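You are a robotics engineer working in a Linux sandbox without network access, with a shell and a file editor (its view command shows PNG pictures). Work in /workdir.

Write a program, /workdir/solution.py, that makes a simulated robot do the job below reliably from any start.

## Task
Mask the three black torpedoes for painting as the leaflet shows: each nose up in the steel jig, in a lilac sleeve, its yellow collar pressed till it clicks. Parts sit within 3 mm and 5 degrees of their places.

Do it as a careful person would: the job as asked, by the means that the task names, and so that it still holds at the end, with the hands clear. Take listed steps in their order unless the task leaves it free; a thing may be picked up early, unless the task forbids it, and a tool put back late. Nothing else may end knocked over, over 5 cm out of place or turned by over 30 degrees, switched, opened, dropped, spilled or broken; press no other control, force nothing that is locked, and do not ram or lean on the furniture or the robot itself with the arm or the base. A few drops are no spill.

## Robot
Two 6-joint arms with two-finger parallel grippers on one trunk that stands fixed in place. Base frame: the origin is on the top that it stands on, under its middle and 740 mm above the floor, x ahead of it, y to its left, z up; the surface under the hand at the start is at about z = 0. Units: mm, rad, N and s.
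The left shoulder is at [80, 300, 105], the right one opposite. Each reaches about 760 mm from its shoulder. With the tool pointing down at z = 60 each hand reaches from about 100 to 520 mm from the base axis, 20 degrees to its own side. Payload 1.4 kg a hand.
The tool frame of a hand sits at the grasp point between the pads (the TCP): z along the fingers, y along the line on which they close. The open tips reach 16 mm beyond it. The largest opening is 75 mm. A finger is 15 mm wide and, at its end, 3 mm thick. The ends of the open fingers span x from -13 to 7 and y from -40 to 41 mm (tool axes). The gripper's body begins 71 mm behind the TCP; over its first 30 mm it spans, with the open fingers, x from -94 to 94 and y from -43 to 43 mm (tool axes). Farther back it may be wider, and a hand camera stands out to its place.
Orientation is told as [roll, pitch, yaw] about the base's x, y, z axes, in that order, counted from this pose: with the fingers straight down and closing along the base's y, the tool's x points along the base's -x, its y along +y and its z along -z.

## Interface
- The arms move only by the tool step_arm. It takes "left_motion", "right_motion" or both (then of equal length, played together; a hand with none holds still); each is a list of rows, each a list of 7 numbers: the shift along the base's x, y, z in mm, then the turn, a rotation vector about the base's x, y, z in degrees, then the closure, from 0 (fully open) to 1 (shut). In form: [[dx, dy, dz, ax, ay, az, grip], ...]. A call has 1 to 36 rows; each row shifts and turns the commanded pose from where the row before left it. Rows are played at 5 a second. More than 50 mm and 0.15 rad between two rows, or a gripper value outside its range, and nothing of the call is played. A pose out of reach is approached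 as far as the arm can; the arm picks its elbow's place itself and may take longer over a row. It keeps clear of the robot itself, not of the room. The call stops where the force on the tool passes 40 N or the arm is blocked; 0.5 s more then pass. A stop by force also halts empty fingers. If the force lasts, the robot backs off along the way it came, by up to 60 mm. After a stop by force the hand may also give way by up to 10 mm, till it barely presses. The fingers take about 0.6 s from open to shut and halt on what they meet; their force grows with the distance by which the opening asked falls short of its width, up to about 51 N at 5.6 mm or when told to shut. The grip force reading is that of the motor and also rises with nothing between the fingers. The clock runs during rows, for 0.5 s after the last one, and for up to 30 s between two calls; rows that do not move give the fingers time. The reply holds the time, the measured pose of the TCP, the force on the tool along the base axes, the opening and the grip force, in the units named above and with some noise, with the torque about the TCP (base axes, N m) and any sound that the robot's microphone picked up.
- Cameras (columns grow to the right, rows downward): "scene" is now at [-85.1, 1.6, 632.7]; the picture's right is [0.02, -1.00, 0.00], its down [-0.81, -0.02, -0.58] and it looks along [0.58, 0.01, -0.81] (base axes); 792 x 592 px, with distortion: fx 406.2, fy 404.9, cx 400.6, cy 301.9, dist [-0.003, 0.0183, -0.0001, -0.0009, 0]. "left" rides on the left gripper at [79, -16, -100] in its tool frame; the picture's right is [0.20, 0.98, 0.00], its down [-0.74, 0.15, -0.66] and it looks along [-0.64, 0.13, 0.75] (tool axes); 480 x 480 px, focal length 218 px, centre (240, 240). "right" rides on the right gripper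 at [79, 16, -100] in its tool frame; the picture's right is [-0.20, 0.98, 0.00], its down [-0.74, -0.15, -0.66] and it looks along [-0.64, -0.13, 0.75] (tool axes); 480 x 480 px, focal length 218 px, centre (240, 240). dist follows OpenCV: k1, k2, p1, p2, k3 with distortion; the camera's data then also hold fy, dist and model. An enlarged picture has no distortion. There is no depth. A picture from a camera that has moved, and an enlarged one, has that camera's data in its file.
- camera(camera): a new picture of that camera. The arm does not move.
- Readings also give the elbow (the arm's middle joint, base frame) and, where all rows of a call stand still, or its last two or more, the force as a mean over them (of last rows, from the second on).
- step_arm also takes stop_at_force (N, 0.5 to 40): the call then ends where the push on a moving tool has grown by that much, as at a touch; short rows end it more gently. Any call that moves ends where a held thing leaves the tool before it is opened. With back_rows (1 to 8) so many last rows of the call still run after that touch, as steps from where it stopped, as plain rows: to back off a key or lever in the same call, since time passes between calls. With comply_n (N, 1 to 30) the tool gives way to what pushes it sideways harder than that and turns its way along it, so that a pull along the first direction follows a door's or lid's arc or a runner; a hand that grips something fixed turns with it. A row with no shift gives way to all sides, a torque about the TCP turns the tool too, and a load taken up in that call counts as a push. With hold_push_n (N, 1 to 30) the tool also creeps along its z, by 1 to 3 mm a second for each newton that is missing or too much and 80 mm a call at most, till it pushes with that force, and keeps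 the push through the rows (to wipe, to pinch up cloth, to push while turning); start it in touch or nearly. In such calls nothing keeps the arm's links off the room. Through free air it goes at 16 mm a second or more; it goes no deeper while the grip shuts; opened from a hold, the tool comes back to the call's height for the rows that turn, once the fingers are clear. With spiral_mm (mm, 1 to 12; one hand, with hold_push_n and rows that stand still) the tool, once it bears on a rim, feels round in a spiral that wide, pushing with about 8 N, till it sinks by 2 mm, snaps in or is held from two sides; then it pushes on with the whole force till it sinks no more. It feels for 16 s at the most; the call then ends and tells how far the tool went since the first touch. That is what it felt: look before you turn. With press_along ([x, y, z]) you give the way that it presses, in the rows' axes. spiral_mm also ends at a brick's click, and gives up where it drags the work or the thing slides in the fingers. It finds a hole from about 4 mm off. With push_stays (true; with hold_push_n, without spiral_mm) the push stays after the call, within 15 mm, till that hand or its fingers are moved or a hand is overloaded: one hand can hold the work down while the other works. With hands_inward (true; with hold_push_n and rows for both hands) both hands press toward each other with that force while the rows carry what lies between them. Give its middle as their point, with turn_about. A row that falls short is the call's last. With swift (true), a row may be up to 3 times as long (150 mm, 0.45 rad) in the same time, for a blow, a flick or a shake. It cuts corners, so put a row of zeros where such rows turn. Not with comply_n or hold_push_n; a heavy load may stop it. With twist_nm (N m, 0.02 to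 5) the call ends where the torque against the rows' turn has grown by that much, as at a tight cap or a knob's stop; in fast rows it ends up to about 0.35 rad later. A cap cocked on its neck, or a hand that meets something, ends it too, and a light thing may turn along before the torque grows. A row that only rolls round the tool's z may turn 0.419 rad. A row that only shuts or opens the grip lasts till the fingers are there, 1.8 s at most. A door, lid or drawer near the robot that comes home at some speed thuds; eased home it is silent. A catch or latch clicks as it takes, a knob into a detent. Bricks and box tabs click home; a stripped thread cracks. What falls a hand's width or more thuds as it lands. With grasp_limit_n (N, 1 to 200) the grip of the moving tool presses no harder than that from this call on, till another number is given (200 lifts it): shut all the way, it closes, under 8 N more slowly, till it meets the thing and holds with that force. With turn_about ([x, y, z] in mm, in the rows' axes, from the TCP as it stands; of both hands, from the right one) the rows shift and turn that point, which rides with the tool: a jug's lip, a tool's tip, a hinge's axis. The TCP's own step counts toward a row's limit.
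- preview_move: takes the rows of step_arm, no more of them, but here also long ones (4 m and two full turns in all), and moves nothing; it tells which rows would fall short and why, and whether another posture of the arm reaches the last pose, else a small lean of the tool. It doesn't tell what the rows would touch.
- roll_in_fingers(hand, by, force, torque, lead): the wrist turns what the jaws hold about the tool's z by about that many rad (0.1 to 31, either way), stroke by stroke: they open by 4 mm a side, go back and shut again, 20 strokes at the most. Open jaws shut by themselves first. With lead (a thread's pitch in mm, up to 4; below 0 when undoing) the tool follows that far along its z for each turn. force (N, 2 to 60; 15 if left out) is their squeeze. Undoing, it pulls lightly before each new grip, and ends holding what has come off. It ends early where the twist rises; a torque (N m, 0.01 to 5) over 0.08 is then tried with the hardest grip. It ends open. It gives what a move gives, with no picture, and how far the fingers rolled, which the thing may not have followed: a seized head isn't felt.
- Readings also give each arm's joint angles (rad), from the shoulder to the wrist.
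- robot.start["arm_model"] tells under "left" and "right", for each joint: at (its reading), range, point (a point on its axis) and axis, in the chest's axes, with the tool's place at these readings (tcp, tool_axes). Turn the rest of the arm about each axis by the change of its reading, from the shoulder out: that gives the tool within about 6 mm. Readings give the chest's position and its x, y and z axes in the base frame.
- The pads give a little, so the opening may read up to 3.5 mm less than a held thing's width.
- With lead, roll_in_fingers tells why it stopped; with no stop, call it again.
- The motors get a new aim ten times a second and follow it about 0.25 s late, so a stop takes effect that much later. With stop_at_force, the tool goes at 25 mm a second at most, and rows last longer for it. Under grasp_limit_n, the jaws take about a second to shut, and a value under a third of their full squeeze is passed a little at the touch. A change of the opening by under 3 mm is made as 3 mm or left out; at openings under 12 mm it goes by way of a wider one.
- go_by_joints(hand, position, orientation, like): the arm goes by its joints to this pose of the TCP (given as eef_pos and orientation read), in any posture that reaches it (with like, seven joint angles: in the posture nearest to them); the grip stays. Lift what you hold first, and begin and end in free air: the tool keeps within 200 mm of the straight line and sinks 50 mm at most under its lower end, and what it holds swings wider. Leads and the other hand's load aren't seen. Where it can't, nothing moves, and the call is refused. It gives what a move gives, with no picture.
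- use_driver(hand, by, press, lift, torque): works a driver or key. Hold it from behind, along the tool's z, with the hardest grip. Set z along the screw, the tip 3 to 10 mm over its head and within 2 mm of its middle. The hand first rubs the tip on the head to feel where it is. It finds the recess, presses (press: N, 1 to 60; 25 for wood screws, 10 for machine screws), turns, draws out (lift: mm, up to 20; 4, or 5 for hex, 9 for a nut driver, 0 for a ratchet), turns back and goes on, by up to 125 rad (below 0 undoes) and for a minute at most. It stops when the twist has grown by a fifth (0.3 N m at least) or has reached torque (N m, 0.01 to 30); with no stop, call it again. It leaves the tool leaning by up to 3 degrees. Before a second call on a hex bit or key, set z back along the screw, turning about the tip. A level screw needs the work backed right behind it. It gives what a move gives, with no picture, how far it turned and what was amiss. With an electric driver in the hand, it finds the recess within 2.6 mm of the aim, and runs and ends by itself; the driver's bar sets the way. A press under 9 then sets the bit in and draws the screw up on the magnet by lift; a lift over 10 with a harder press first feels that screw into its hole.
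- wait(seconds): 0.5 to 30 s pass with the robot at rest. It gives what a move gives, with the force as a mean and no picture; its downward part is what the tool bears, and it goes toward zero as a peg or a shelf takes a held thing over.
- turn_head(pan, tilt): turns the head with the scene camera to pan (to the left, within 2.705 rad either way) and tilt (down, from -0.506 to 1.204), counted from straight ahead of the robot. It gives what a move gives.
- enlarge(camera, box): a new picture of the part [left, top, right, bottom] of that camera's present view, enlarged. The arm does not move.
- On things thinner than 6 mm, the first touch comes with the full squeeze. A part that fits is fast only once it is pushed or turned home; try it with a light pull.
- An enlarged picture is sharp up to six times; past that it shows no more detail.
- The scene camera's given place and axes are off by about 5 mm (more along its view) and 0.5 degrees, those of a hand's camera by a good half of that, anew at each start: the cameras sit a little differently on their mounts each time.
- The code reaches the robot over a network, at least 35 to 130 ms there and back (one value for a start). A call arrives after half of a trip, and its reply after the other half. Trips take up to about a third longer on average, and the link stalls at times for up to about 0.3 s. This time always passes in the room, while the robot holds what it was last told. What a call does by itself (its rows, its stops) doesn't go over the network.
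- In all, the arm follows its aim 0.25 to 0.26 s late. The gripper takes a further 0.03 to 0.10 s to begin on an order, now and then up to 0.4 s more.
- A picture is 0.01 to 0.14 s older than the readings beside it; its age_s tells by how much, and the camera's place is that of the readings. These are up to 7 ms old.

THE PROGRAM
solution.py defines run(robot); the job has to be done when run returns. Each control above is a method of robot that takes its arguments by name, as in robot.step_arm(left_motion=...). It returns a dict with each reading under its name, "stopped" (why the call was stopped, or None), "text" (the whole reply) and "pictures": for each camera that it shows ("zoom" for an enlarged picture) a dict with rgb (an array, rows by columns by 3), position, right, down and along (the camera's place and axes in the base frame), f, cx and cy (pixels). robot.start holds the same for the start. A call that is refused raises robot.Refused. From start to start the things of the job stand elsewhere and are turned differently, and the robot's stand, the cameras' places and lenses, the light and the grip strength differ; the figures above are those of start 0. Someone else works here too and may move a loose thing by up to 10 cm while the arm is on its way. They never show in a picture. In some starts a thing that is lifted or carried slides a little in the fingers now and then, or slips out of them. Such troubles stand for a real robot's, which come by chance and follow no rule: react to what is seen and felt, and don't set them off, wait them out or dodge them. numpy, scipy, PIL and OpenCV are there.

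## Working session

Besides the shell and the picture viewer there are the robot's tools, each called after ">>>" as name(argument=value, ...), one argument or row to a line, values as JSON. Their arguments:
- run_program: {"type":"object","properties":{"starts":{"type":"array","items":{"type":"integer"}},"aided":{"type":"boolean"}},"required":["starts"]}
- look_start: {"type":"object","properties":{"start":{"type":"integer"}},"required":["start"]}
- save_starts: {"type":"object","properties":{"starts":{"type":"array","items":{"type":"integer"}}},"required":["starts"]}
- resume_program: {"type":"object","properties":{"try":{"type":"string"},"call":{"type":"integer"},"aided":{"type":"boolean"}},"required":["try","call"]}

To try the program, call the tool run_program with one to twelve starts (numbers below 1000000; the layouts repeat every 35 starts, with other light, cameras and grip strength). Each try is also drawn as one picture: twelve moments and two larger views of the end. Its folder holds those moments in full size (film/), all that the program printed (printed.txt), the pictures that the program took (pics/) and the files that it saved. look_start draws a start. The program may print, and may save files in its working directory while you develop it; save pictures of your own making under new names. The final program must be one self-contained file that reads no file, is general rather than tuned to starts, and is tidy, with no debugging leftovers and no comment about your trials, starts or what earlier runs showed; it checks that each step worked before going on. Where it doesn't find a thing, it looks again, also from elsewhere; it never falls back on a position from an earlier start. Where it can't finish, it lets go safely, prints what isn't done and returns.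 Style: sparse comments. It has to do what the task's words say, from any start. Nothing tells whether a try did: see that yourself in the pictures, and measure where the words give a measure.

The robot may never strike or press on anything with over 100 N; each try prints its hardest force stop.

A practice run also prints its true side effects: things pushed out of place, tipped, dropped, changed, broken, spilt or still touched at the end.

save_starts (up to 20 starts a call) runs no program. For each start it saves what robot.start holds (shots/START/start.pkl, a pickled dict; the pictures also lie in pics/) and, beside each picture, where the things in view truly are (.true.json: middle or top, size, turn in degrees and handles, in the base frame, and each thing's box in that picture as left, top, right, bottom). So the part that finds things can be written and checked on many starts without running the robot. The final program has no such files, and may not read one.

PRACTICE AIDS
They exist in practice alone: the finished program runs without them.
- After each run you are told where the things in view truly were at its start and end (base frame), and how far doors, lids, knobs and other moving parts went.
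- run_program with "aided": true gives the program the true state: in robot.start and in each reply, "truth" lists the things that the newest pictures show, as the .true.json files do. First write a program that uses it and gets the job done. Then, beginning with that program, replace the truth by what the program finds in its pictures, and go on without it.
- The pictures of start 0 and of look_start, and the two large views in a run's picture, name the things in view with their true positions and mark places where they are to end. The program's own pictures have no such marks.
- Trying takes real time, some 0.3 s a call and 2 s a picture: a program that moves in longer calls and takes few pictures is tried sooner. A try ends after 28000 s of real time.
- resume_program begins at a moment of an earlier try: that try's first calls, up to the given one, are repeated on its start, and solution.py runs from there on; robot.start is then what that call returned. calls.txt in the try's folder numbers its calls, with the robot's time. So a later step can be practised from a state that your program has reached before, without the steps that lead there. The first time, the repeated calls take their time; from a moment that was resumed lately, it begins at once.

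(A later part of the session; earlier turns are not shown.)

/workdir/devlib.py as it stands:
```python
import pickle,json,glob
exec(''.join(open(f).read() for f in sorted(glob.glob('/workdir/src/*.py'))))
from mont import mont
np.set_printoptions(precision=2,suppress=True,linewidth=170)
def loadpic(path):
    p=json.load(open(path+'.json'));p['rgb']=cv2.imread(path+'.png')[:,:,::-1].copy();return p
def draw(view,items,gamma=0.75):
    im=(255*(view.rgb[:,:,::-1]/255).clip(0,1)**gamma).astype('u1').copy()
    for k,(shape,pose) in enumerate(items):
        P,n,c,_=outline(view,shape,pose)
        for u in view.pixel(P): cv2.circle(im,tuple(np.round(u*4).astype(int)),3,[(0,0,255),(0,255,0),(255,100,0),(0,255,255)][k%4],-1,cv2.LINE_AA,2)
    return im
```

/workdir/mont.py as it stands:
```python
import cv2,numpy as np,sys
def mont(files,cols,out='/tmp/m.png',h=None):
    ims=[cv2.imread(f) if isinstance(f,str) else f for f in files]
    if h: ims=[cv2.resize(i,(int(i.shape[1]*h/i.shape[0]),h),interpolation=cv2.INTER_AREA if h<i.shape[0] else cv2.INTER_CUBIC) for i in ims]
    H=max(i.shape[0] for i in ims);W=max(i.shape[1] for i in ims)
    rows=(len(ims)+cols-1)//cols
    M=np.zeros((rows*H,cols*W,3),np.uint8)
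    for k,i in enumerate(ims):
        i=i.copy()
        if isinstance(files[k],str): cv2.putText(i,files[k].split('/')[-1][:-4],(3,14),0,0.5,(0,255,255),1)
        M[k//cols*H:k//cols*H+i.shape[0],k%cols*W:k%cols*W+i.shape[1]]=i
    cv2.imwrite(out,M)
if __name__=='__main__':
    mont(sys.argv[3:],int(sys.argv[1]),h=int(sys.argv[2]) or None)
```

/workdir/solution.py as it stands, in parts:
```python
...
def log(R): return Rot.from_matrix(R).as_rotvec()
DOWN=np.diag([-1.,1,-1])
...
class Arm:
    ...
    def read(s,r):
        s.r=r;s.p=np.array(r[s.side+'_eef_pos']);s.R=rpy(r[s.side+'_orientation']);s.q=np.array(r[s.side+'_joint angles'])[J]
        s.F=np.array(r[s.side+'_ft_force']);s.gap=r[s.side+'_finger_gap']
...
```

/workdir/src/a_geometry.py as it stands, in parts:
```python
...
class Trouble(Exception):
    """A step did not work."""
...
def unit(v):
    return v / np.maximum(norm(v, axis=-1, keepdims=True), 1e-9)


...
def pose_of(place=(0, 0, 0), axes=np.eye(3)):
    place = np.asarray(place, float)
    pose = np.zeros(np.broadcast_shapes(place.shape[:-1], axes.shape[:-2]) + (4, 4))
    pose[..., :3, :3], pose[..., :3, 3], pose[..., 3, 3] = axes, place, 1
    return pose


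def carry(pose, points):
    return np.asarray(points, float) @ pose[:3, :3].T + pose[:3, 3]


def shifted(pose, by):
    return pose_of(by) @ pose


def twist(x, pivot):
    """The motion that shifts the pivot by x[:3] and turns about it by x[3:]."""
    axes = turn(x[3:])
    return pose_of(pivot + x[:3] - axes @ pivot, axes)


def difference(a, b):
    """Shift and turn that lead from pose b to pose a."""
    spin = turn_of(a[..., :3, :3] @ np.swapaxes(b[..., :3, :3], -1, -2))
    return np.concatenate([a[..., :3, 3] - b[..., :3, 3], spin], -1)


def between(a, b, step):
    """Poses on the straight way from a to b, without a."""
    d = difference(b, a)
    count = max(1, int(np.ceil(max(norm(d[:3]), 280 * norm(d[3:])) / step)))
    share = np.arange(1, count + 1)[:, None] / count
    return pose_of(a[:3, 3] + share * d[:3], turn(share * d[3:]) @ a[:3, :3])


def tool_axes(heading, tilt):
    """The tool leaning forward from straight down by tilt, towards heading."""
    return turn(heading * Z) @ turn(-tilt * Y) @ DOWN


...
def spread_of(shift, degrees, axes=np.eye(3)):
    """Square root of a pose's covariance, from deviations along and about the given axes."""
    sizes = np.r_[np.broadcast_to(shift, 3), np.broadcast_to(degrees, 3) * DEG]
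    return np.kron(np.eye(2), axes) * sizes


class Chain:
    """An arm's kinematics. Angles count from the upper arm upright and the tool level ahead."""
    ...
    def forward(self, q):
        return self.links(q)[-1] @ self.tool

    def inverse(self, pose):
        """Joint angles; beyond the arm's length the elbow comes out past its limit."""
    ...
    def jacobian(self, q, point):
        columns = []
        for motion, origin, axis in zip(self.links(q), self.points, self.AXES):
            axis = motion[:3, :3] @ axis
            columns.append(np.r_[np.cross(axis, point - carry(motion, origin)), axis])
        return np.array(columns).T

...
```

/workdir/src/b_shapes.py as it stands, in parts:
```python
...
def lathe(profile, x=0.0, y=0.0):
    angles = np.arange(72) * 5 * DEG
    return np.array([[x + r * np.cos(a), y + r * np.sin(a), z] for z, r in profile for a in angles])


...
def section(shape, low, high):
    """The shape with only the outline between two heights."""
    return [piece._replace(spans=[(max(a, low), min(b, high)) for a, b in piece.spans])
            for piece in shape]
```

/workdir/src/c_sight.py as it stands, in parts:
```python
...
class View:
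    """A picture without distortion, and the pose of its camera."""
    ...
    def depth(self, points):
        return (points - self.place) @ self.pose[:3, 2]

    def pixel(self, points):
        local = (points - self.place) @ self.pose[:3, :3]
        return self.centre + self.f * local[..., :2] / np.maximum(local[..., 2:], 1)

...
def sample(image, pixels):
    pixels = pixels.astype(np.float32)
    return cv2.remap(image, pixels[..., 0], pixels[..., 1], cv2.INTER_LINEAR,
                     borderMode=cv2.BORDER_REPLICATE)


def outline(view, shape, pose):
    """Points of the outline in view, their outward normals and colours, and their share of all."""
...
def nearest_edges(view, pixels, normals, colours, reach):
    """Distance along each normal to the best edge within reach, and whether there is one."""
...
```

View /tmp/m.png

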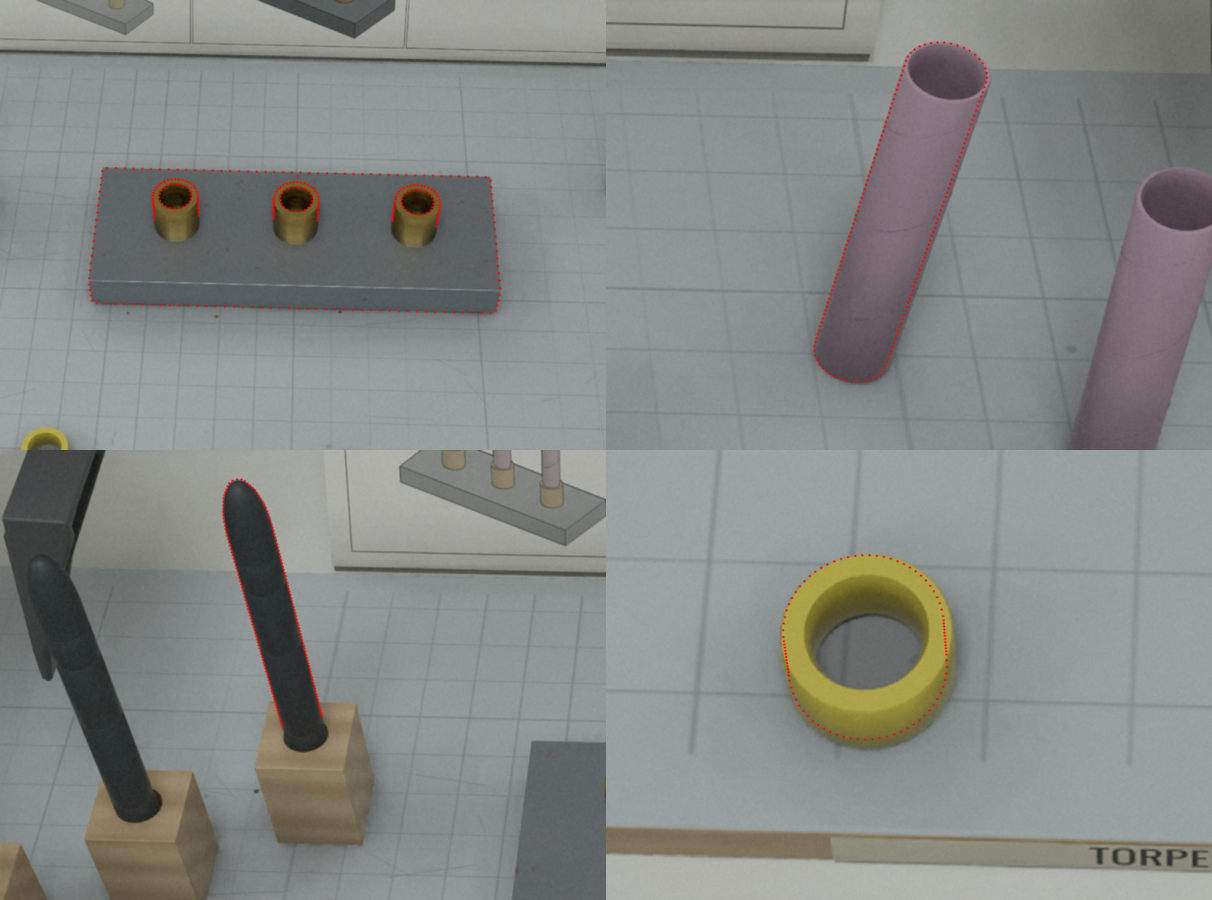

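```bash
cd /workdir && cat > src/e_arm.py <<'EOF'
# ---------------------------------------------------------------- arms

class Arm:
    """One arm, steered by where its fingers truly are rather than by where they are read."""

    OPENING = 75.0
    # How far a joint trails its command through friction.
    LAG = np.array([0.006, 0.014, 0.016, 0.015, 0.010, 0.010])
    # Likely size of the errors: joint zeros, sag per N m, shift of the base, turn of the camera.
    LIKELY = np.r_[[1.5 * DEG] * 6, np.array([0.15, 0.15, 1.0, 1.0]) * DEG, 6, 6, 2]
    USUAL = np.r_[[0] * 6, np.array([0.1, 0.1, 1.5, 1.5]) * DEG, 0, 0, 0]

    def __init__(self, robot, side):
        self.robot, self.side = robot, side
        self.chain = Chain(robot.start["arm_model"][side], np.array(robot.start["chest position"]))
        self.take_in(robot.start)
        self.aim, self.closure = self.reading, 0.0
        self.bracket = inv(self.reading) @ View(robot.start["pictures"][side]).pose
        self.mount = self.bracket
        self.lens = robot.start["pictures"][side]
        self.errors, self.sightings = self.USUAL.copy(), []
        self.local = np.eye(4)
        self.lag = np.array([-self.LAG, self.LAG])

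    def take_in(self, reply):
        axes = Rotation.from_euler("xyz", reply[self.side + "_orientation"]).as_matrix() @ DOWN
        self.reading = pose_of(reply[self.side + "_eef_pos"], axes)
        self.force = np.array(reply[self.side + "_ft_force"])
        self.gap = reply[self.side + "_finger_gap"]

    @property
    def q(self):
        return self.chain.inverse(self.reading)

    @property
    def pose(self):
        return self.local @ self.modelled(self.q, self.errors)

    def bend(self, q, errors):
        return errors[:6] + np.r_[0, errors[6:10], 0] * self.chain.weight(q)

    def modelled(self, q, errors):
        return shifted(self.chain.forward(q + self.bend(q, errors)), errors[10:])

    def joints_for(self, pose):
        q = self.chain.inverse(shifted(inv(self.local) @ pose, -self.errors[10:]))
        return q - self.bend(q - self.bend(q, self.errors), self.errors)

    def learn(self, pose, spread):
        """Refits the arm's errors with one more sighting of the tool's true pose."""
        loose = spread_of(1.0, 0.3)
        weight = inv(np.linalg.cholesky(spread @ spread.T + loose @ loose.T))
        self.sightings.append((self.q, pose, weight))
        qs, poses, weights = map(np.array, zip(*self.sightings))

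        def misfit(errors):
            off = weights @ difference(self.modelled(qs, errors), poses)[..., None]
            return np.r_[off.ravel(), (errors - self.USUAL) / self.LIKELY]

        self.errors = least_squares(misfit, self.errors, x_scale=self.LIKELY, loss="soft_l1",
                                    f_scale=2).x
        self.local = pose @ inv(self.modelled(self.q, self.errors))

    def look(self, points=None):
        """A picture from the hand's camera, enlarged around the points if there are any."""
        lens = View(self.lens)
        lens.pose = self.pose @ self.mount
        view = View(snap(self.robot, self.side, lens, points))
        self.reading = view.pose @ inv(self.bracket)
        view.pose = self.pose @ self.mount
        return view

    def play(self, aims, **options):
        """Sends commanded poses as rows; returns what the robot said."""
        said = ""
        for first in range(0, len(aims), 36):
            batch = np.array([self.aim, *aims[first:first + 36]])
            rows = difference(batch[1:], batch[:-1]) / [1, 1, 1, DEG, DEG, DEG]
            rows = [row + [self.closure] for row in rows.tolist()]
            reply = self.robot.step_arm(**{self.side + "_motion": rows}, **options)
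            self.take_in(reply)
            self.aim = batch[-1]
            said += reply["text"]
            if reply["stopped"]:
                self.aim = self.reading
                raise Trouble(f"the {self.side} arm stopped: {reply['stopped']}")
        return said

    def grip(self, gap, newtons=200):
        self.closure = float(1 - gap / self.OPENING)
        self.play([self.aim] * 3, grasp_limit_n=newtons)

    def follow(self, poses, rest=0, **options):
        """Moves through true poses, one a row, leading each joint by the lag that it will have."""
        qs = self.joints_for(np.array(poses))
        lead, aims = self.chain.inverse(self.aim) - self.q, []
        for q, step in zip(qs, np.diff([self.q, *qs], axis=0)):
            lead = np.clip(lead + 8 * step, *self.lag)
            aims.extend(between(aims[-1] if aims else self.aim, self.chain.forward(q + lead), 40))
        return self.play(aims + aims[-1:] * rest, **options)

    def slide(self, goal, step=6.0, rest=1):
        return self.follow(between(self.pose, goal, step), rest)

    def settle(self, goal, focus=None, within=(0.6, 1.5, 0.8), tries=6):
        """Works off the rest of the way, till the focus is within (sideways, height, degrees)."""
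        focus = goal[:3, 3] if focus is None else focus
        scale = 1 / np.array([within[0], within[0], within[1], *[within[2] * DEG] * 2, 3 * DEG])
        target, stuck = self.joints_for(goal), np.zeros(6)
        for _ in range(tries):
            q = self.q
            effect = scale[:, None] * self.chain.jacobian(q + self.bend(q, self.errors), focus)
            wanted = effect @ (target - q)
            if norm(wanted) < 1.2:
                return True
            step = least_slip_step(effect, wanted)
            lead = np.where(step > 0, self.lag[1], self.lag[0])
            lead = np.where(step == 0, 0.5 * (self.chain.inverse(self.aim) - q + self.lag.mean(0)), lead)
            stuck = np.where(stuck * step > 0, stuck, 0)
            self.play([self.chain.forward(q + step + lead + stuck)] * 2)
            gone = (self.q - q) * np.sign(step)
            moved = gone > 0.0012
            for j in np.flatnonzero(moved):
                seen = q[j] + step[j] + lead[j] + stuck[j] - self.q[j]
                self.lag[int(step[j] > 0), j] += 0.4 * np.clip(seen - lead[j], -0.008, 0.008)
            stuck = np.where(moved, 0, stuck + np.sign(step) * 0.2 * self.LAG)
        return False


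def least_slip_step(effect, wanted):
    """The joint step for a small correction; a joint that starts to move does so with a jerk."""
    jerk = norm(effect, axis=0) * [0.0015, 0.0025, 0.0025, 0.001, 0.001, 0.0015]
    best, best_cost = None, np.inf
    for used in itertools.product((True, False), repeat=6):
        if any(used):
            step = np.linalg.lstsq(effect * used, wanted, rcond=None)[0] * used
            cost = np.sum((effect @ step - wanted) ** 2) + np.sum((jerk * used) ** 2)
            if cost < best_cost:
                best, best_cost = step, cost
    return best


def snap(robot, camera, lens, points):
    """A new picture without distortion, enlarged around the points if there are any."""
    low, high = np.zeros(2), lens.size.astype(float)
    if points is not None:
        pixels = np.clip(lens.pixel(np.asarray(points)), low, high)
        size = lens.size * max(1 / 6, (np.ptp(pixels, axis=0) / lens.size).max())
        low = np.clip((pixels.min(0) + pixels.max(0) - size) / 2, 0, high - size)
        high = low + size
    corners = [int(round(v)) for v in (*low, *high)]
    return robot.enlarge(camera=camera, box=corners)["pictures"]["zoom"]


def around(points, margin):
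    return (np.reshape(points, (-1, 1, 3)) + margin * np.vstack([np.eye(3), -np.eye(3)])).reshape(-1, 3)


EOF
cat > dev.py <<'EOF'

# ---- dev hooks
import pickle,time
np.set_printoptions(precision=2,suppress=True,linewidth=170)
LOG=[];LAST={}
DD=np.array([1,1,1,DEG,DEG,DEG])
class Spy:
    def __init__(s,robot): s.r=robot;s.start=robot.start;s.Refused=robot.Refused;s.n=0;LAST['truth']=robot.start.get('truth');LAST['spy']=s
    def __getattr__(s,name):
        def call(**kw):
            r=getattr(s.r,name)(**kw);s.n+=1
            if 'truth' in r: LAST['truth']=r['truth']
            if 'time_s' in r: LAST['t']=r['time_s'];LAST['r']=r
            if name=='step_arm':
                extra=[l for l in r['text'].split('\n') if not l.startswith(('left_','right_','time_s','chest','head pan','left joints','right joints'))]
                extra=[l for l in extra if 'mean' not in l]
                if extra or r['stopped']: print('   !!',s.n,r['stopped'],extra)
            return r
        return call
def truth(word):
    return [(t['centre'],t['tilt'],t['foot_top_z']) for t in (LAST.get('truth') or []) if word in t['name']]
def keep(tag,v,**kw):
    LOG.append(dict(tag=tag,png=cv2.imencode('.png',LAST['pic']['rgb'])[1],pic={k:x for k,x in LAST['pic'].items() if k!='rgb'},pose=v.pose.copy(),truth=LAST.get('truth'),**kw))
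_snap=snap
def snap(*a):
    LAST['pic']=_snap(*a);return LAST['pic']
_run=run
def run(robot):
    try: _run(Spy(robot))
    finally: pickle.dump(LOG,open('log.pkl','wb'))
EOF
cat >> devlib.py <<'EOF'
DD=np.array([1,1,1,DEG,DEG,DEG])
def lastrun(n=1): return sorted(glob.glob('/workdir/runs/*'))[-n]
def loadlog(d=None): return pickle.load(open((d or lastrun())+'/log.pkl','rb'))
def viewof(e):
    v=View(dict(e['pic'],rgb=cv2.imdecode(e['png'],1)));v.pose=e['pose'].copy();return v
EOF
cat > e2.py <<'EOF'
def run(robot):
    L,R=Arm(robot,'left'),Arm(robot,'right')
    T=lambda p,a,t:pose_of(p,tool_axes(a*DEG,t*DEG))
    def settle(a,g,**kw):
        n=LAST['spy'].n;e0=difference(a.pose,g)/DD
        ok=a.settle(g,**kw);print('  settle',ok,LAST['spy'].n-n,e0,'->',difference(a.pose,g)/DD)
    for a,s in((L,1),(R,-1)):
        a.play(list(between(a.aim,shifted(a.aim,25*Z),8))+list(between(shifted(a.aim,25*Z),T([400,s*294,310],0,45),25)))
        a.slide(T([270,s*400,320],s*25,50),30)
    robot.turn_head(pan=-0.2,tilt=0.9)
    lens=View(robot.camera(camera='scene')['pictures']['scene'])
    J0=pose_of([387,-110,10])
    v=View(snap(robot,'scene',lens,None));keep('scene_full',v);print(v.f,v.size,v.centre,lens.f,lens.centre)
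    v=View(snap(robot,'scene',lens,around(carry(J0,JIG[0].points),15)))
    f=fit(v,JIG,J0,spread_of(10,1));C=J0@inv(f.pose);v.pose=C@v.pose;lens.pose=v.pose;keep('scene_jig',v)
    def scene(tag,pts):
        v=View(snap(robot,'scene',lens,pts),C);keep(tag,v);return v
    def calib(a,poses):
        for g in poses:
            a.slide(g,20,rest=2);settle(a,g)
            v=a.look();a.local=np.eye(4);v.pose=a.pose@a.mount
            f=fit(v,JIG,J0,spread_of(7,3.5),v.place);f=fit(v,JIG,f.pose,spread_of(5,2),a.pose[:3,3])
            true=J0@inv(f.pose)@a.pose;print(a.side,'%.2f'%f.match,difference(true,a.pose)/DD)
            if f.match>0.5: a.learn(true,f.spread)
            v.pose=a.pose@a.mount;keep('jig',v,q=a.q,side=a.side,mount=a.mount)
            print('   lag',1000*a.lag.ravel())
        print(a.errors[:10]/DEG,a.errors[10:])
    for a in(L,R):
        for gap in(75,45,20,75):
            a.grip(gap);v=a.look(carry(a.pose,box((-30,10),(-45,45),(-20,20))));keep('fingers',v,tool=a.pose,gap=a.gap,side=a.side)
    R.slide(T([300,-200,300],20,40),30)
    calib(R,[T([320,-150,250],30,35),T([387,-110,170],30,45),T([360,-60,170],10,30),T([350,-200,170],20,50),T([300,-150,130],30,25),T([387,-110,130],30,30)])
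    v=R.look(around([[387,-110,56],[387,-110,30]],20));keep('socket',v)
    R.slide(T([380,-200,200],10,45),20);g=T([420,-300,140],0,45);R.slide(g,20);settle(R,g)
    v=R.look(around([[437,-300,10],[437,-300,108]],20));keep('sleeve',v)
    scene('s_sleeve',around([[437,-300,10],[437,-300,108]],20))
    R.slide(T([380,-200,200],10,45),20);g=T([226,-157,70],20,25);R.slide(g,20);settle(R,g)
    v=R.look(around([[226,-157,16]],25));keep('collar',v)
    R.slide(T([250,-200,250],20,45),30);R.slide(T([270,-400,320],-25,50),30)
    L.slide(T([330,0,300],-45,45),30)
    calib(L,[T([330,-40,250],-40,42),T([360,-110,200],-40,45),T([340,-60,180],-25,35)])
    L.slide(T([330,0,300],-45,45),20)
    L.slide(T([300,190,260],-10,45),30)
    P=pose_of([337,190,10])
    L.grip(40)
    g=T([295,197,140],-10,45);L.slide(g,15);settle(L,g)
    v=L.look(around([[337,190,55],[337,190,178]],20));keep('torp',v)
    v=L.look(around([[337,190,55],[337,190,130]],20));keep('torp',v)
    f=fit(v,section(TORPEDO.shape,55,120),P,spread_of([4,4,0],0.5),np.array([337,190,110.]));print(f.match,difference(f.pose,P)/DD)
    L.local=P@inv(f.pose)@L.local
    g=T([337,190,130],-10,45);L.slide(g,6);settle(L,g)
    keep('pre',L.look())
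    L.grip(0,40);print('gap',L.gap,difference(L.pose,g)/DD,truth('torp'))
    keep('pre',L.look())
    H=inv(L.pose)@P
    for i in range(3):
        g=shifted(g,25*Z);L.slide(g,5);print(difference(L.pose,g)/DD,L.force,L.gap,truth('torp'),carry(L.pose@H,[0,0,84]))
    keep('held',L.look(),tool=L.pose,part=L.pose@H)
    keep('tail',L.look(around(carry(L.pose@H,[[0,0,0],[0,0,95]]),12)),tool=L.pose,part=L.pose@H)
    keep('tail',L.look(around(carry(L.pose@H,[[0,0,0],[0,0,45]]),12)),tool=L.pose,part=L.pose@H)
    L.slide(T([290,150,230],-20,45),20);L.slide(T([300,0,230],-45,45),20)
    g=T([387,-45,200],-46,45);L.slide(g,15);settle(L,g)
    keep('held',L.look(),tool=L.pose,part=L.pose@H)
    scene('s_held',around(carry(L.pose@H,[[0,0,-20],[0,0,165]]),22))
    scene('s_tail',around(carry(L.pose@H,[[0,0,0],[0,0,45]]),12))
    R.slide(T([300,-200,250],20,45),30);R.slide(T([345,-85,120],40,50),20,rest=2)
    keep('r_tail',R.look())
    keep('r_tail',R.look(around(carry(L.pose@H,[[0,0,0],[0,0,45]]),15)),part=L.pose@H)
EOF
cat src/*.py e2.py dev.py > solution.py
```

```text
(no output)
```

>>> run_program(
  starts=[2],
  aided=true,
)

```text
start 2: the program ran to its end; ended at 140 s after 119 calls; force stops 0; side effects: mask torpedo2 is still touched; picture: runs/005_start2/film.png
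truly, at the start (base frame, mm): primed torpedo middle [407.0, 80.0, 94.0], turned -90.0 degrees; lilac masking sleeve middle [437.0, -300.0, 59.0], turned -90.0 degrees; primed torpedo middle [372.0, 135.0, 94.0], turned -90.0 degrees; lilac masking sleeve middle [402.0, -355.0, 59.0], turned -90.0 degrees; primed torpedo middle [337.0, 190.0, 94.0], turned -90.0 degrees; lilac masking sleeve middle [367.0, -410.0, 59.0], turned -90.0 degrees; yellow masking collar middle [258.0, -348.0, 16.0], turned -93.0 degrees; yellow masking collar middle [226.0, -157.0, 16.0], turned -74.0 degrees; yellow masking collar middle [203.0, -213.0, 16.0], turned 36.0 degrees; spray jig middle [387.0, -110.0, 33.0], turned -90.0 degrees; masking board middle [357.0, -110.0, 28.0], turned -90.0 degrees; leaflet middle [642.0, -110.0, 133.0], turned -90.0 degrees; blue tray middle [247.0, 635.0, 13.0], turned -90.0 degrees
truly, at the end (base frame, mm): primed torpedo middle [407.0, 80.0, 94.0], turned -90.0 degrees; primed torpedo middle [372.0, 135.0, 94.0], turned -90.0 degrees; primed torpedo middle [379.0, -46.0, 162.0], turned -125.0 degrees; yellow masking collar middle [258.0, -348.0, 16.0], turned -93.0 degrees; yellow masking collar middle [226.0, -157.0, 16.0], turned -74.0 degrees; yellow masking collar middle [203.0, -213.0, 16.0], turned 37.0 degrees; spray jig middle [387.0, -110.0, 33.0], turned -90.0 degrees; masking board middle [357.0, -110.0, 28.0], turned -90.0 degrees; leaflet middle [642.0, -110.0, 133.0], turned -90.0 degrees
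    -9.84 -18.02 -14.48  -9.92  -8.71   6.     9.98  16.    12.76   6.81   9.75]
  settle True 3 [ 0.73 -1.26  1.06  0.03 -0.14 -0.25] -> [-0.33 -0.6   1.03  0.1   0.09  0.83]
right 0.97 [ 0.31  0.93 -0.08 -0.03 -0.03  0.17]
   lag [ -6.    -9.84 -18.02 -14.48  -9.92  -8.35   6.    10.43  16.    12.7    8.48   9.75]
[ 0.15 -0.48  0.97  3.68  0.87  3.2   0.05  0.01  0.32  0.87] [18.93 -3.03 -2.  ]
  settle True 1 [-0.98 -2.24 -2.39  0.42  0.37 -0.23] -> [-0.01 -0.07 -0.79  0.24  0.04  1.4 ]
  settle True 2 [-0.69 -0.8  -0.69 -0.12  0.25  0.19] -> [-0.12  0.22 -0.37  0.15  0.18  0.4 ]
  settle True 3 [-1.34 -0.14 -2.07 -0.18  0.05 -0.17] -> [-0.33 -0.17 -0.52 -0.23 -0.12 -0.32]
left 0.95 [12.19 -0.9  -2.47  3.34 -2.76  0.19]
   lag [ -6.   -14.   -12.97 -15.    -9.66 -10.     6.    14.    12.8   15.    11.81  10.78]
  settle True 0 [-0.1   0.09  0.5  -0.02  0.16 -0.29] -> [-0.1   0.09  0.5  -0.02  0.16 -0.29]
left 1.00 [ 0.97  0.47  3.2  -0.22 -0.32 -0.14]
   lag [ -6.   -14.   -12.97 -15.    -9.66 -10.     6.    14.    12.8   15.    11.81  10.78]
  settle True 3 [ 1.65  1.32 -4.46  0.64  0.38  0.16] -> [ 0.26 -0.22 -1.04  0.01  0.3  -1.13]
left 0.94 [-1.37 -0.13 -0.21  0.57 -0.14  0.16]
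   lag [ -6.   -14.52 -12.97 -11.8   -9.67 -10.     6.    14.    12.8   15.48  11.81  11.26]
[0.12 1.02 0.14 0.63 3.21 2.81 0.04 0.07 1.03 1.41] [ 2.2  -7.92  0.38]
  settle True 2 [ 0.39  1.32 -0.19 -0.21  0.14  0.15] -> [ 0.19 -0.08 -0.5  -0.07  0.24 -1.24]
1.0 [-7.69  3.15  0.02  1.01  0.06  0.01]
  settle True 5 [-0.32  1.47 -5.34  0.34  1.    0.27] -> [ 0.34  0.5   0.33 -0.26 -0.04 -1.72]
gap 13.7 [ 0.78  1.48  0.31 -0.23 -0.04 -1.62] [([407.0, 80.0, 94.0], 0, [10.0, 178.0]), ([372.0, 135.0, 94.0], 0, [10.0, 178.0]), ([337.0, 191.0, 94.0], 0, [10.0, 178.0])]
[ 0.14  0.14 -2.94 -0.23  0.24 -0.44] [-1.5  1.8 -3.5] 13.7 [([407.0, 80.0, 94.0], 0, [10.0, 178.0]), ([372.0, 135.0, 94.0], 0, [10.0, 178.0]), ([337.0, 191.0, 116.0], 0, [32.0, 200.0])] [335.52 188.85 116.32]
[-1.17  0.03 -4.96 -0.15  0.48 -0.28] [-0.6  2.1 -3.7] 13.7 [([407.0, 80.0, 94.0], 0, [10.0, 178.0]), ([372.0, 135.0, 94.0], 0, [10.0, 178.0]), ([334.0, 191.0, 139.0], 0, [55.0, 223.0])] [334.06 188.79 139.3 ]
[-0.71  1.01 -4.43  0.13  1.02 -0.15] [-2.2  1.2 -4.2] 13.7 [([407.0, 80.0, 94.0], 0, [10.0, 178.0]), ([372.0, 135.0, 94.0], 0, [10.0, 178.0]), ([334.0, 191.0, 164.0], 1, [80.0, 248.0])] [334.18 189.93 164.84]
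  settle True 2 [ 0.35  4.56 -2.36  0.53  0.29  0.79] -> [ 0.22 -0.03  0.25 -0.36 -0.26 -1.12]
```

```bash
cd /workdir; D=$(ls -d runs/* | tail -1); head -c 5000 $D/printed.txt; python3 -c "
from devlib import *
L=loadlog();print([(i,e['tag']) for i,e in enumerate(L)])
mont([draw(viewof(e),[]) for i,e in enumerate(L) if e['tag'] in('socket','sleeve','collar','torp','pre','held','tail','r_tail') or i in(3,6)],4,h=400)"
```

```text
307.4 [792 588] [398.2 298.7] 306.7 [400.1 301.4]
  settle True 4 [ 0.12  1.22 -5.42 -0.11  0.57  0.15] -> [ 0.35  0.45 -0.58  0.08  0.09  0.37]
right 0.91 [ 4.14 -4.54 -5.68  1.23  2.97 -2.11]
   lag [ -6.   -13.17 -18.02 -14.6   -9.7   -9.11   6.    12.29  16.    15.52  10.07   8.42]
  settle True 4 [-2.77 -0.98 -3.39 -0.32  0.72 -0.06] -> [ 0.34 -0.26 -1.07  0.28 -0.02  0.01]
right 1.00 [ 4.57  5.17  3.6   0.73 -0.3   0.18]
   lag [ -6.   -13.17 -18.02 -17.01  -8.28  -9.47   6.    12.29  16.    15.52   7.57   9.09]
  settle True 2 [-1.68  0.07  0.87  0.13 -0.07  0.31] -> [-0.15 -0.1   1.22 -0.   -0.17 -0.44]
right 0.99 [ 2.06 -3.27  3.45  0.02 -0.4   0.08]
   lag [ -6.   -13.17 -18.02 -16.95 -10.79  -9.47   6.    11.74  16.    14.91   7.57   9.88]
  settle False 6 [-0.56 -1.94 -0.13 -0.15 -0.03 -0.09] -> [ 0.38 -1.09 -0.5   0.2  -0.35  1.32]
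right 0.85 [ 2.51  1.37  0.96  0.28 -0.02  0.16]
   lag [ -6.    -9.84 -18.02 -14.31 -11.12  -8.71   6.     9.33  16.    12.76   5.97  11.2 ]
  settle True 2 [-1.57  2.05  0.85  0.31  0.29  0.15] -> [ 0.05 -0.18  0.5  -0.25 -0.07 -0.76]
right 0.75 [ 0.27 -1.37  0.01 -0.15  0.09 -0.12]
   lag [ -6.    -9.84 -18.02 -14.48  -9.92  -8.71   6.     9.98  16.    12.76   6.81   9.75]
  settle True 3 [ 0.73 -1.26  1.06  0.03 -0.14 -0.25] -> [-0.33 -0.6   1.03  0.1   0.09  0.83]
right 0.97 [ 0.31  0.93 -0.08 -0.03 -0.03  0.17]
   lag [ -6.    -9.84 -18.02 -14.48  -9.92  -8.35   6.    10.43  16.    12.7    8.48   9.75]
[ 0.15 -0.48  0.97  3.68  0.87  3.2   0.05  0.01  0.32  0.87] [18.93 -3.03 -2.  ]
  settle True 1 [-0.98 -2.24 -2.39  0.42  0.37 -0.23] -> [-0.01 -0.07 -0.79  0.24  0.04  1.4 ]
  settle True 2 [-0.69 -0.8  -0.69 -0.12  0.25  0.19] -> [-0.12  0.22 -0.37  0.15  0.18  0.4 ]
  settle True 3 [-1.34 -0.14 -2.07 -0.18  0.05 -0.17] -> [-0.33 -0.17 -0.52 -0.23 -0.12 -0.32]
left 0.95 [12.19 -0.9  -2.47  3.34 -2.76  0.19]
   lag [ -6.   -14.   -12.97 -15.    -9.66 -10.     6.    14.    12.8   15.    11.81  10.78]
  settle True 0 [-0.1   0.09  0.5  -0.02  0.16 -0.29] -> [-0.1   0.09  0.5  -0.02  0.16 -0.29]
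left 1.00 [ 0.97  0.47  3.2  -0.22 -0.32 -0.14]
   lag [ -6.   -14.   -12.97 -15.    -9.66 -10.     6.    14.    12.8   15.    11.81  10.78]
  settle True 3 [ 1.65  1.32 -4.46  0.64  0.38  0.16] -> [ 0.26 -0.22 -1.04  0.01  0.3  -1.13]
left 0.94 [-1.37 -0.13 -0.21  0.57 -0.14  0.16]
   lag [ -6.   -14.52 -12.97 -11.8   -9.67 -10.     6.    14.    12.8   15.48  11.81  11.26]
[0.12 1.02 0.14 0.63 3.21 2.81 0.04 0.07 1.03 1.41] [ 2.2  -7.92  0.38]
  settle True 2 [ 0.39  1.32 -0.19 -0.21  0.14  0.15] -> [ 0.19 -0.08 -0.5  -0.07  0.24 -1.24]
1.0 [-7.69  3.15  0.02  1.01  0.06  0.01]
  settle True 5 [-0.32  1.47 -5.34  0.34  1.    0.27] -> [ 0.34  0.5   0.33 -0.26 -0.04 -1.72]
gap 13.7 [ 0.78  1.48  0.31 -0.23 -0.04 -1.62] [([407.0, 80.0, 94.0], 0, [10.0, 178.0]), ([372.0, 135.0, 94.0], 0, [10.0, 178.0]), ([337.0, 191.0, 94.0], 0, [10.0, 178.0])]
[ 0.14  0.14 -2.94 -0.23  0.24 -0.44] [-1.5  1.8 -3.5] 13.7 [([407.0, 80.0, 94.0], 0, [10.0, 178.0]), ([372.0, 135.0, 94.0], 0, [10.0, 178.0]), ([337.0, 191.0, 116.0], 0, [32.0, 200.0])] [335.52 188.85 116.32]
[-1.17  0.03 -4.96 -0.15  0.48 -0.28] [-0.6  2.1 -3.7] 13.7 [([407.0, 80.0, 94.0], 0, [10.0, 178.0]), ([372.0, 135.0, 94.0], 0, [10.0, 178.0]), ([334.0, 191.0, 139.0], 0, [55.0, 223.0])] [334.06 188.79 139.3 ]
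[-0.71  1.01 -4.43  0.13  1.02 -0.15] [-2.2  1.2 -4.2] 13.7 [([407.0, 80.0, 94.0], 0, [10.0, 178.0]), ([372.0, 135.0, 94.0], 0, [10.0, 178.0]), ([334.0, 191.0, 164.0], 1, [80.0, 248.0])] [334.18 189.93 164.84]
  settle True 2 [ 0.35  4.56 -2.36  0.53  0.29  0.79] -> [ 0.22 -0.03  0.25 -0.36 -0.26 -1.12]
[(0, 'scene_full'), (1, 'scene_jig'), (2, 'fingers'), (3, 'fingers'), (4, 'fingers'), (5, 'fingers'), (6, 'fingers'), (7, 'fingers'), (8, 'fingers'), (9, 'fingers'), (10, 'jig'), (11, 'jig'), (12, 'jig'), (13, 'jig'), (14, 'jig'), (15, 'jig'), (16, 'socket'), (17, 'sleeve'), (18, 's_sleeve'), (19, 'collar'), (20, 'jig'), (21, 'jig'), (22, 'jig'), (23, 'torp'), (24, 'torp'), (25, 'pre'), (26, 'pre'), (27, 'held'), (28, 'tail'), (29, 'tail'), (30, 'held'), (31, 's_held'), (32, 's_tail'), (33, 'r_tail'), (34, 'r_tail')]
```

View /tmp/m.png

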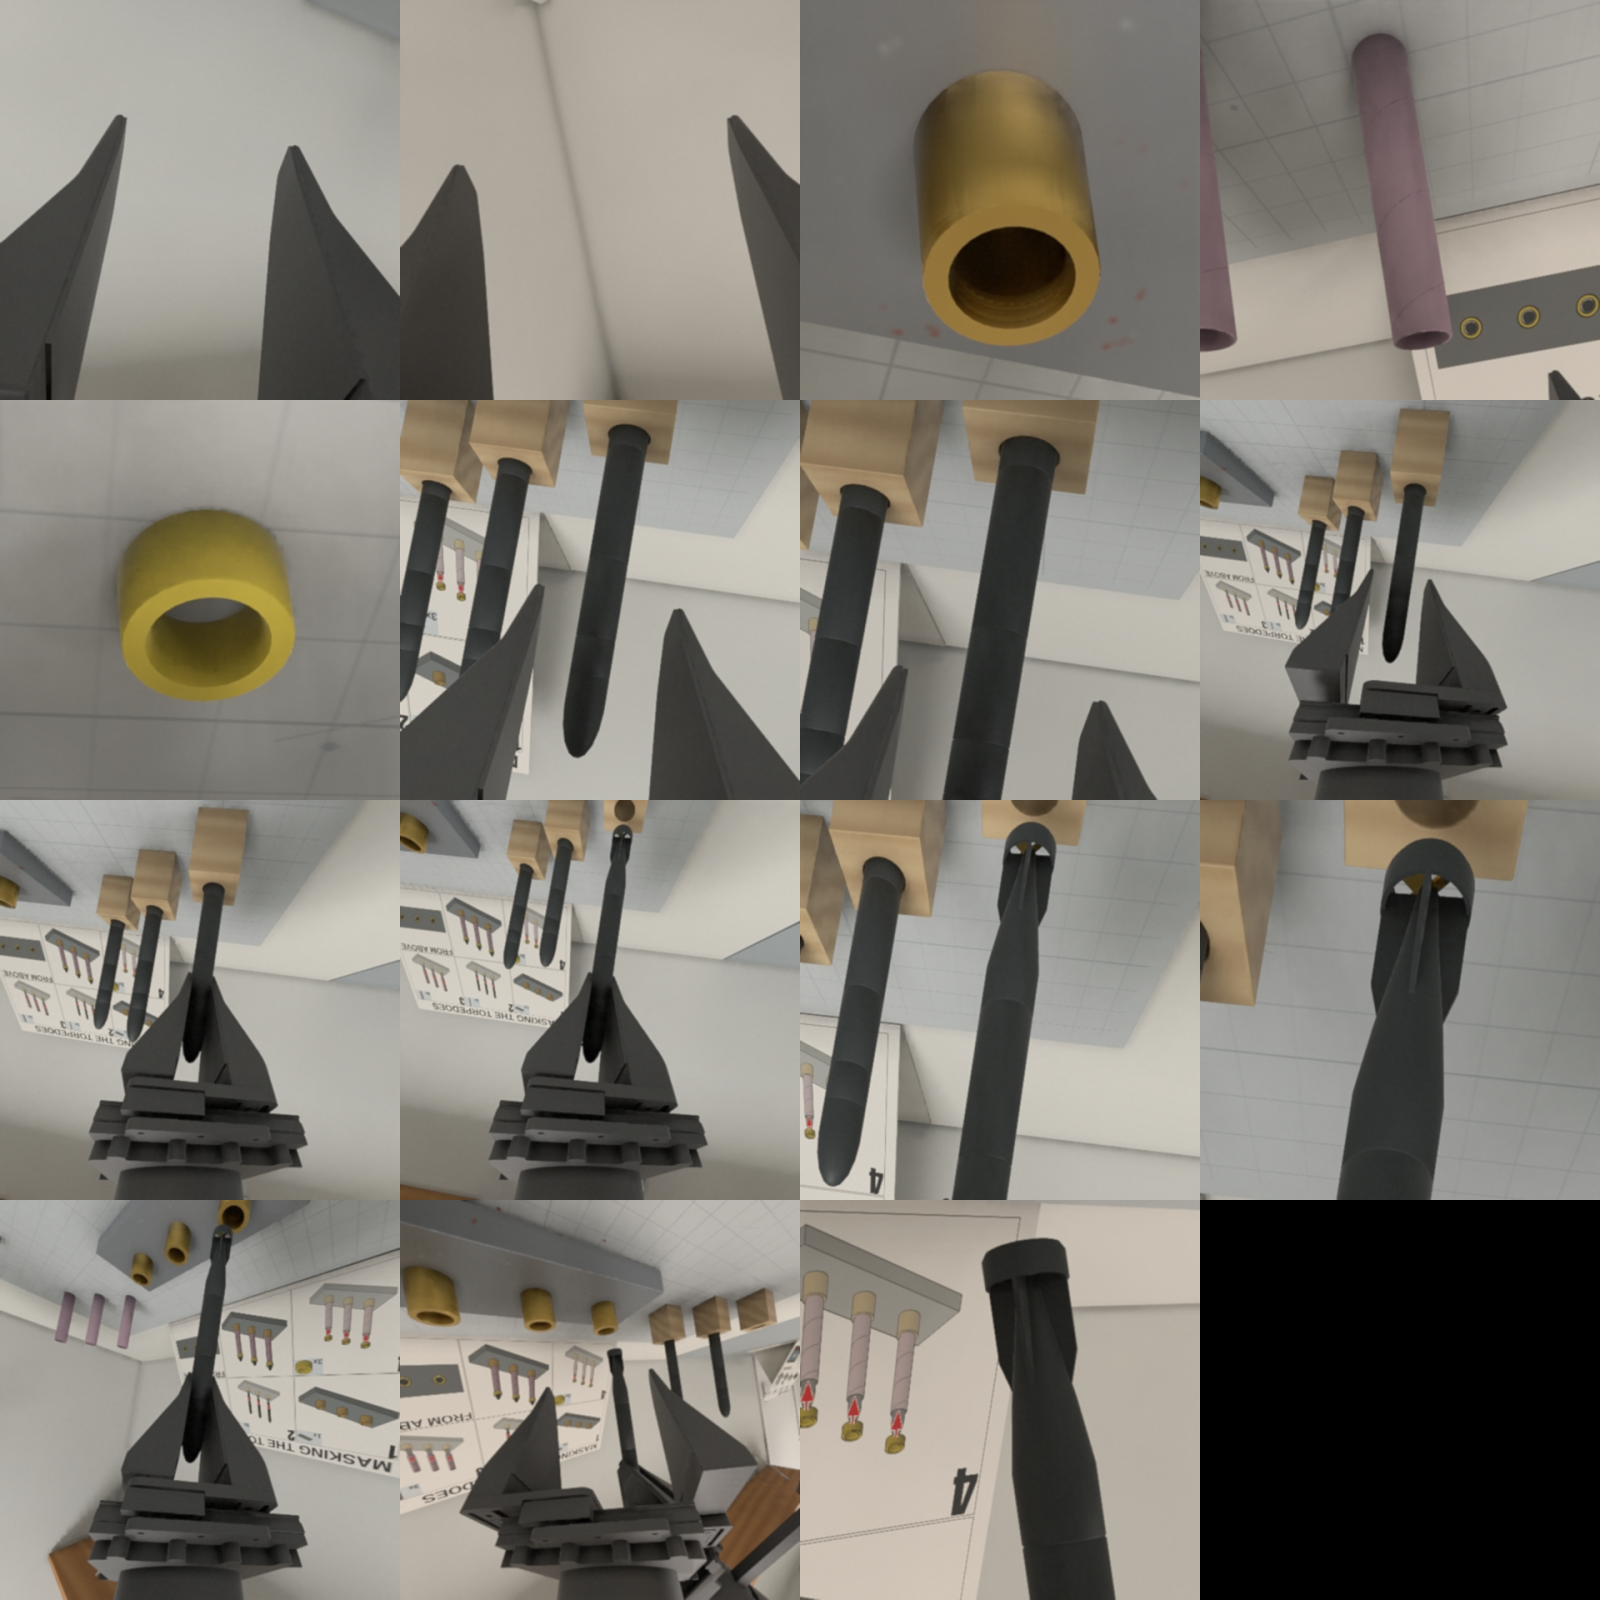

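```bash
cd /workdir && cat > /tmp/t2.py <<'EOF'
import sys,time; sys.path.insert(0,'/workdir')
from devlib import *
L=loadlog('runs/005_start2')
def shape_fit(make,g,items,rounds=(6,4,3,2,2,2)):
    """items: [view,pose,spread]; joint Gauss-Newton over shape numbers g and poses"""
    g=np.array(g,float);n=len(g);zs=[np.zeros(6) for _ in items]
    for reach in rounds:
        A=[];b=[];
        for k,(v,pose,S) in enumerate(items):
            T=twist(S@zs[k],pose[:3,3])@pose
            for pi,piece in enumerate(make(g)):
                P,N,c,_=outline(v,[piece],T)
                if len(P)<3: continue
                u=v.pixel(P);gap,ok=nearest_edges(v,u,N,c,reach)
                Jm=np.zeros((len(P),n+6*len(items)))
                sup=lambda pc:(v.pixel(carry(T,pc.points))@N.T).max(0)
                if v.depth(carry(T,piece.points)).min()<5: continue
                for i in range(n):
                    h=g.copy();h[i]+=0.01;h2=g.copy();h2[i]-=0.01;Jm[:,i]=(sup(make(h)[pi])-sup(make(h2)[pi]))/0.02
                for i in range(6):
                    Jm[:,n+6*k+i]=np.sum((v.pixel(carry(twist(S[:,i]*1e-3,T[:3,3]),P))-u)*N,1)*1e3
                A.append(Jm[ok]);b.append(gap[ok])
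        A=np.vstack(A);b=np.concatenate(b);d=np.zeros(A.shape[1]);z=np.r_[np.zeros(n),np.concatenate(zs)]
        for _ in range(8):
            w=1/(1+((b-A@d)/(reach/3))**2)
            d=np.linalg.solve(A.T*w@A+np.diag(np.r_[[.3]*n,[1]*(6*len(items))]),A.T@(w*b)-z)
        g+=d[:n];zs=list((z+d)[n:].reshape(-1,6))
    print('g',g,'mad',np.median(abs(b-A@d)),[S@z/DD for z,(v,p,S) in zip(zs,items)][:3])
    return [draw(v,[(make(g),twist(S@z,p[:3,3])@p)]) for z,(v,p,S) in zip(zs,items)],[twist(S@z,p[:3,3])@p for z,(v,p,S) in zip(zs,items)]
def item(v,sh,p,S): return (v,fit(v,sh,p,S).pose,S)
if __name__=='__main__':
    J0=pose_of([387,-110,10]);S=spread_of(5,2)
    mk=lambda g:([Piece(box((-40, 40), (-110, 110), (g[0], g[1])), DARK, 3)]+[Piece(lathe([(g[1], g[2]), (46, g[2])], y=y), YELLOW, 1, [(30, 50)]) for y in SOCKETS]+[Piece(lathe([(46, g[3])], y=y), DARK, 1) for y in SOCKETS])
    ims=shape_fit(mk,[1,21,12,8.6],[item(viewof(e),JIG,J0,S) for e in L if e['tag'] in('jig','scene_jig','socket')],(3,2,2,2))[0][7:8]
    P='runs/003_start0/pics/'
    v=View(loadpic(P+'006_zoom'));J1=pose_of([387,-10,10]);C=J1@inv(fit(v,JIG,J1,spread_of(10,1)).pose)
    mk=lambda g:[Piece(lathe([(0,g[0]),(g[1],g[0])]),LILAC,1)];sh=mk([9.25,98])
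    ims+=shape_fit(mk,[9.25,98],[item(viewof(L[18]),sh,pose_of([437,-300,10]),spread_of([3,3,.3],.1)),item(View(loadpic(P+'009_zoom'),C),sh,pose_of([437,-200,10]),spread_of([3,3,.3],.1))])[0][:0]
    ims+=shape_fit(mk,[9.25,98],[item(viewof(L[17]),sh,pose_of([437,-300,10]),spread_of(5,1))])[0]
    mk=lambda g:[Piece(lathe([(0,g[0]),(g[1],g[0])]),YELLOW,.5),Piece(lathe([(g[1],g[2])]),DARK,.5)];sh=mk([11.5,12,8.3])
    shape_fit(mk,[11.5,12,8.3],[item(View(loadpic(P+'012_zoom'),C),sh,pose_of([201,46,10]),spread_of([3,3,.3],.1))])
    ims+=shape_fit(mk,[11.5,12,8.3],[item(viewof(L[19]),sh,pose_of([226,-157,10]),spread_of(5,1))])[0]
    mk=lambda g:[Piece(lathe([(0,g[0]),(100,g[0])]),DARK,.5,[(55,95)]),Piece(lathe([(0,g[1]),(6,g[1])]),DARK,.5,[(-1,5)])];sh=mk([7.5,7.5])
    ims+=shape_fit(mk,[7.5,7.5],[item(viewof(L[31]),sh,L[31]['part'],spread_of(4,1))])[0]
    shape_fit(mk,[7.5,7.5],[item(viewof(L[28]),sh,L[28]['part'],spread_of(3,1))])
    def profile(v,pose,z0,z1):
        a=pose[:3,2];e=unit(np.cross(a,v.place-pose[:3,3]));s=8
        zz,xx=np.meshgrid(np.arange(z0,z1,1/s),np.arange(-12,12,1/s))
        im=sample(v.rgb,v.pixel(pose[:3,3]+zz[...,None]*a+xx[...,None]*e))
        return (255*(im[:,:,::-1]/255)**.6).astype('u1')
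    v=viewof(L[23]);f=fit(v,section(TORPEDO.shape,50,200),pose_of([337,190,10]),spread_of(4,1));im=profile(v,f.pose,120,175)
    print(f.match,[(z,round((im[:,(z-120)*8].mean(1)<150).sum()/16,2)) for z in (130,140,144,146,148,150,152,154,156,158,160,162,164,165,166,167,168,169)])
    v=viewof(L[34]);f=fit(v,section(TORPEDO.shape,45,200)+section(TORPEDO.shape,-1,5),L[34]['part'],spread_of(6,2));im2=profile(v,f.pose,-5,50)
    print(f.match,[(z,round((im2[:,(z+5)*8].mean(1)<150).sum()/16,2)) for z in (-1,0,1,3,5,6,7,8,15,20,25,30,35,38,40,42,44,48)])
    ims.append(np.vstack([im,im2]));ims.append(draw(viewof(L[0]),[]))
    mont(ims,3,h=400)
EOF
python3 /tmp/t2.py | sed 's/np.float64//g'
```

```text
g [ 1.47 21.39 12.28  8.73] mad 0.17015706211811132 [array([-1.41,  0.42,  1.75,  0.22, -0.07,  0.19]), array([-0.13, -0.06, -0.24, -0.03,  0.2 , -0.01]), array([-0.08,  0.  , -0.05, -0.  ,  0.09, -0.05])]
g [ 9.61 97.89] mad 0.18508571726222314 [array([ 0.21, -0.16, -0.15, -0.07, -0.03, -0.  ]), array([-0.16,  0.06,  0.16,  0.02,  0.06, -0.  ])]
g [ 9.48 97.84] mad 0.15961878801094903 [array([ 0.  , -0.02,  0.  ,  0.03,  0.6 , -0.02])]
g [11.7  12.43  8.55] mad 0.341959615522767 [array([-0.18, -0.05, -0.  , -0.03,  0.05,  0.01])]
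g [11.69 11.83  8.56] mad 0.3019311321356536 [array([-0.07, -0.07,  0.18, -0.24,  0.41, -0.32])]Traceback (most recent call last):
  File "/tmp/t2.py", line 44, in <module>
    ims+=shape_fit(mk,[7.5,7.5],[item(viewof(L[31]),sh,L[31]['part'],spread_of(4,1))])[0]
                                                       ~~~~~^^^^^^^^
KeyError: 'part'
```

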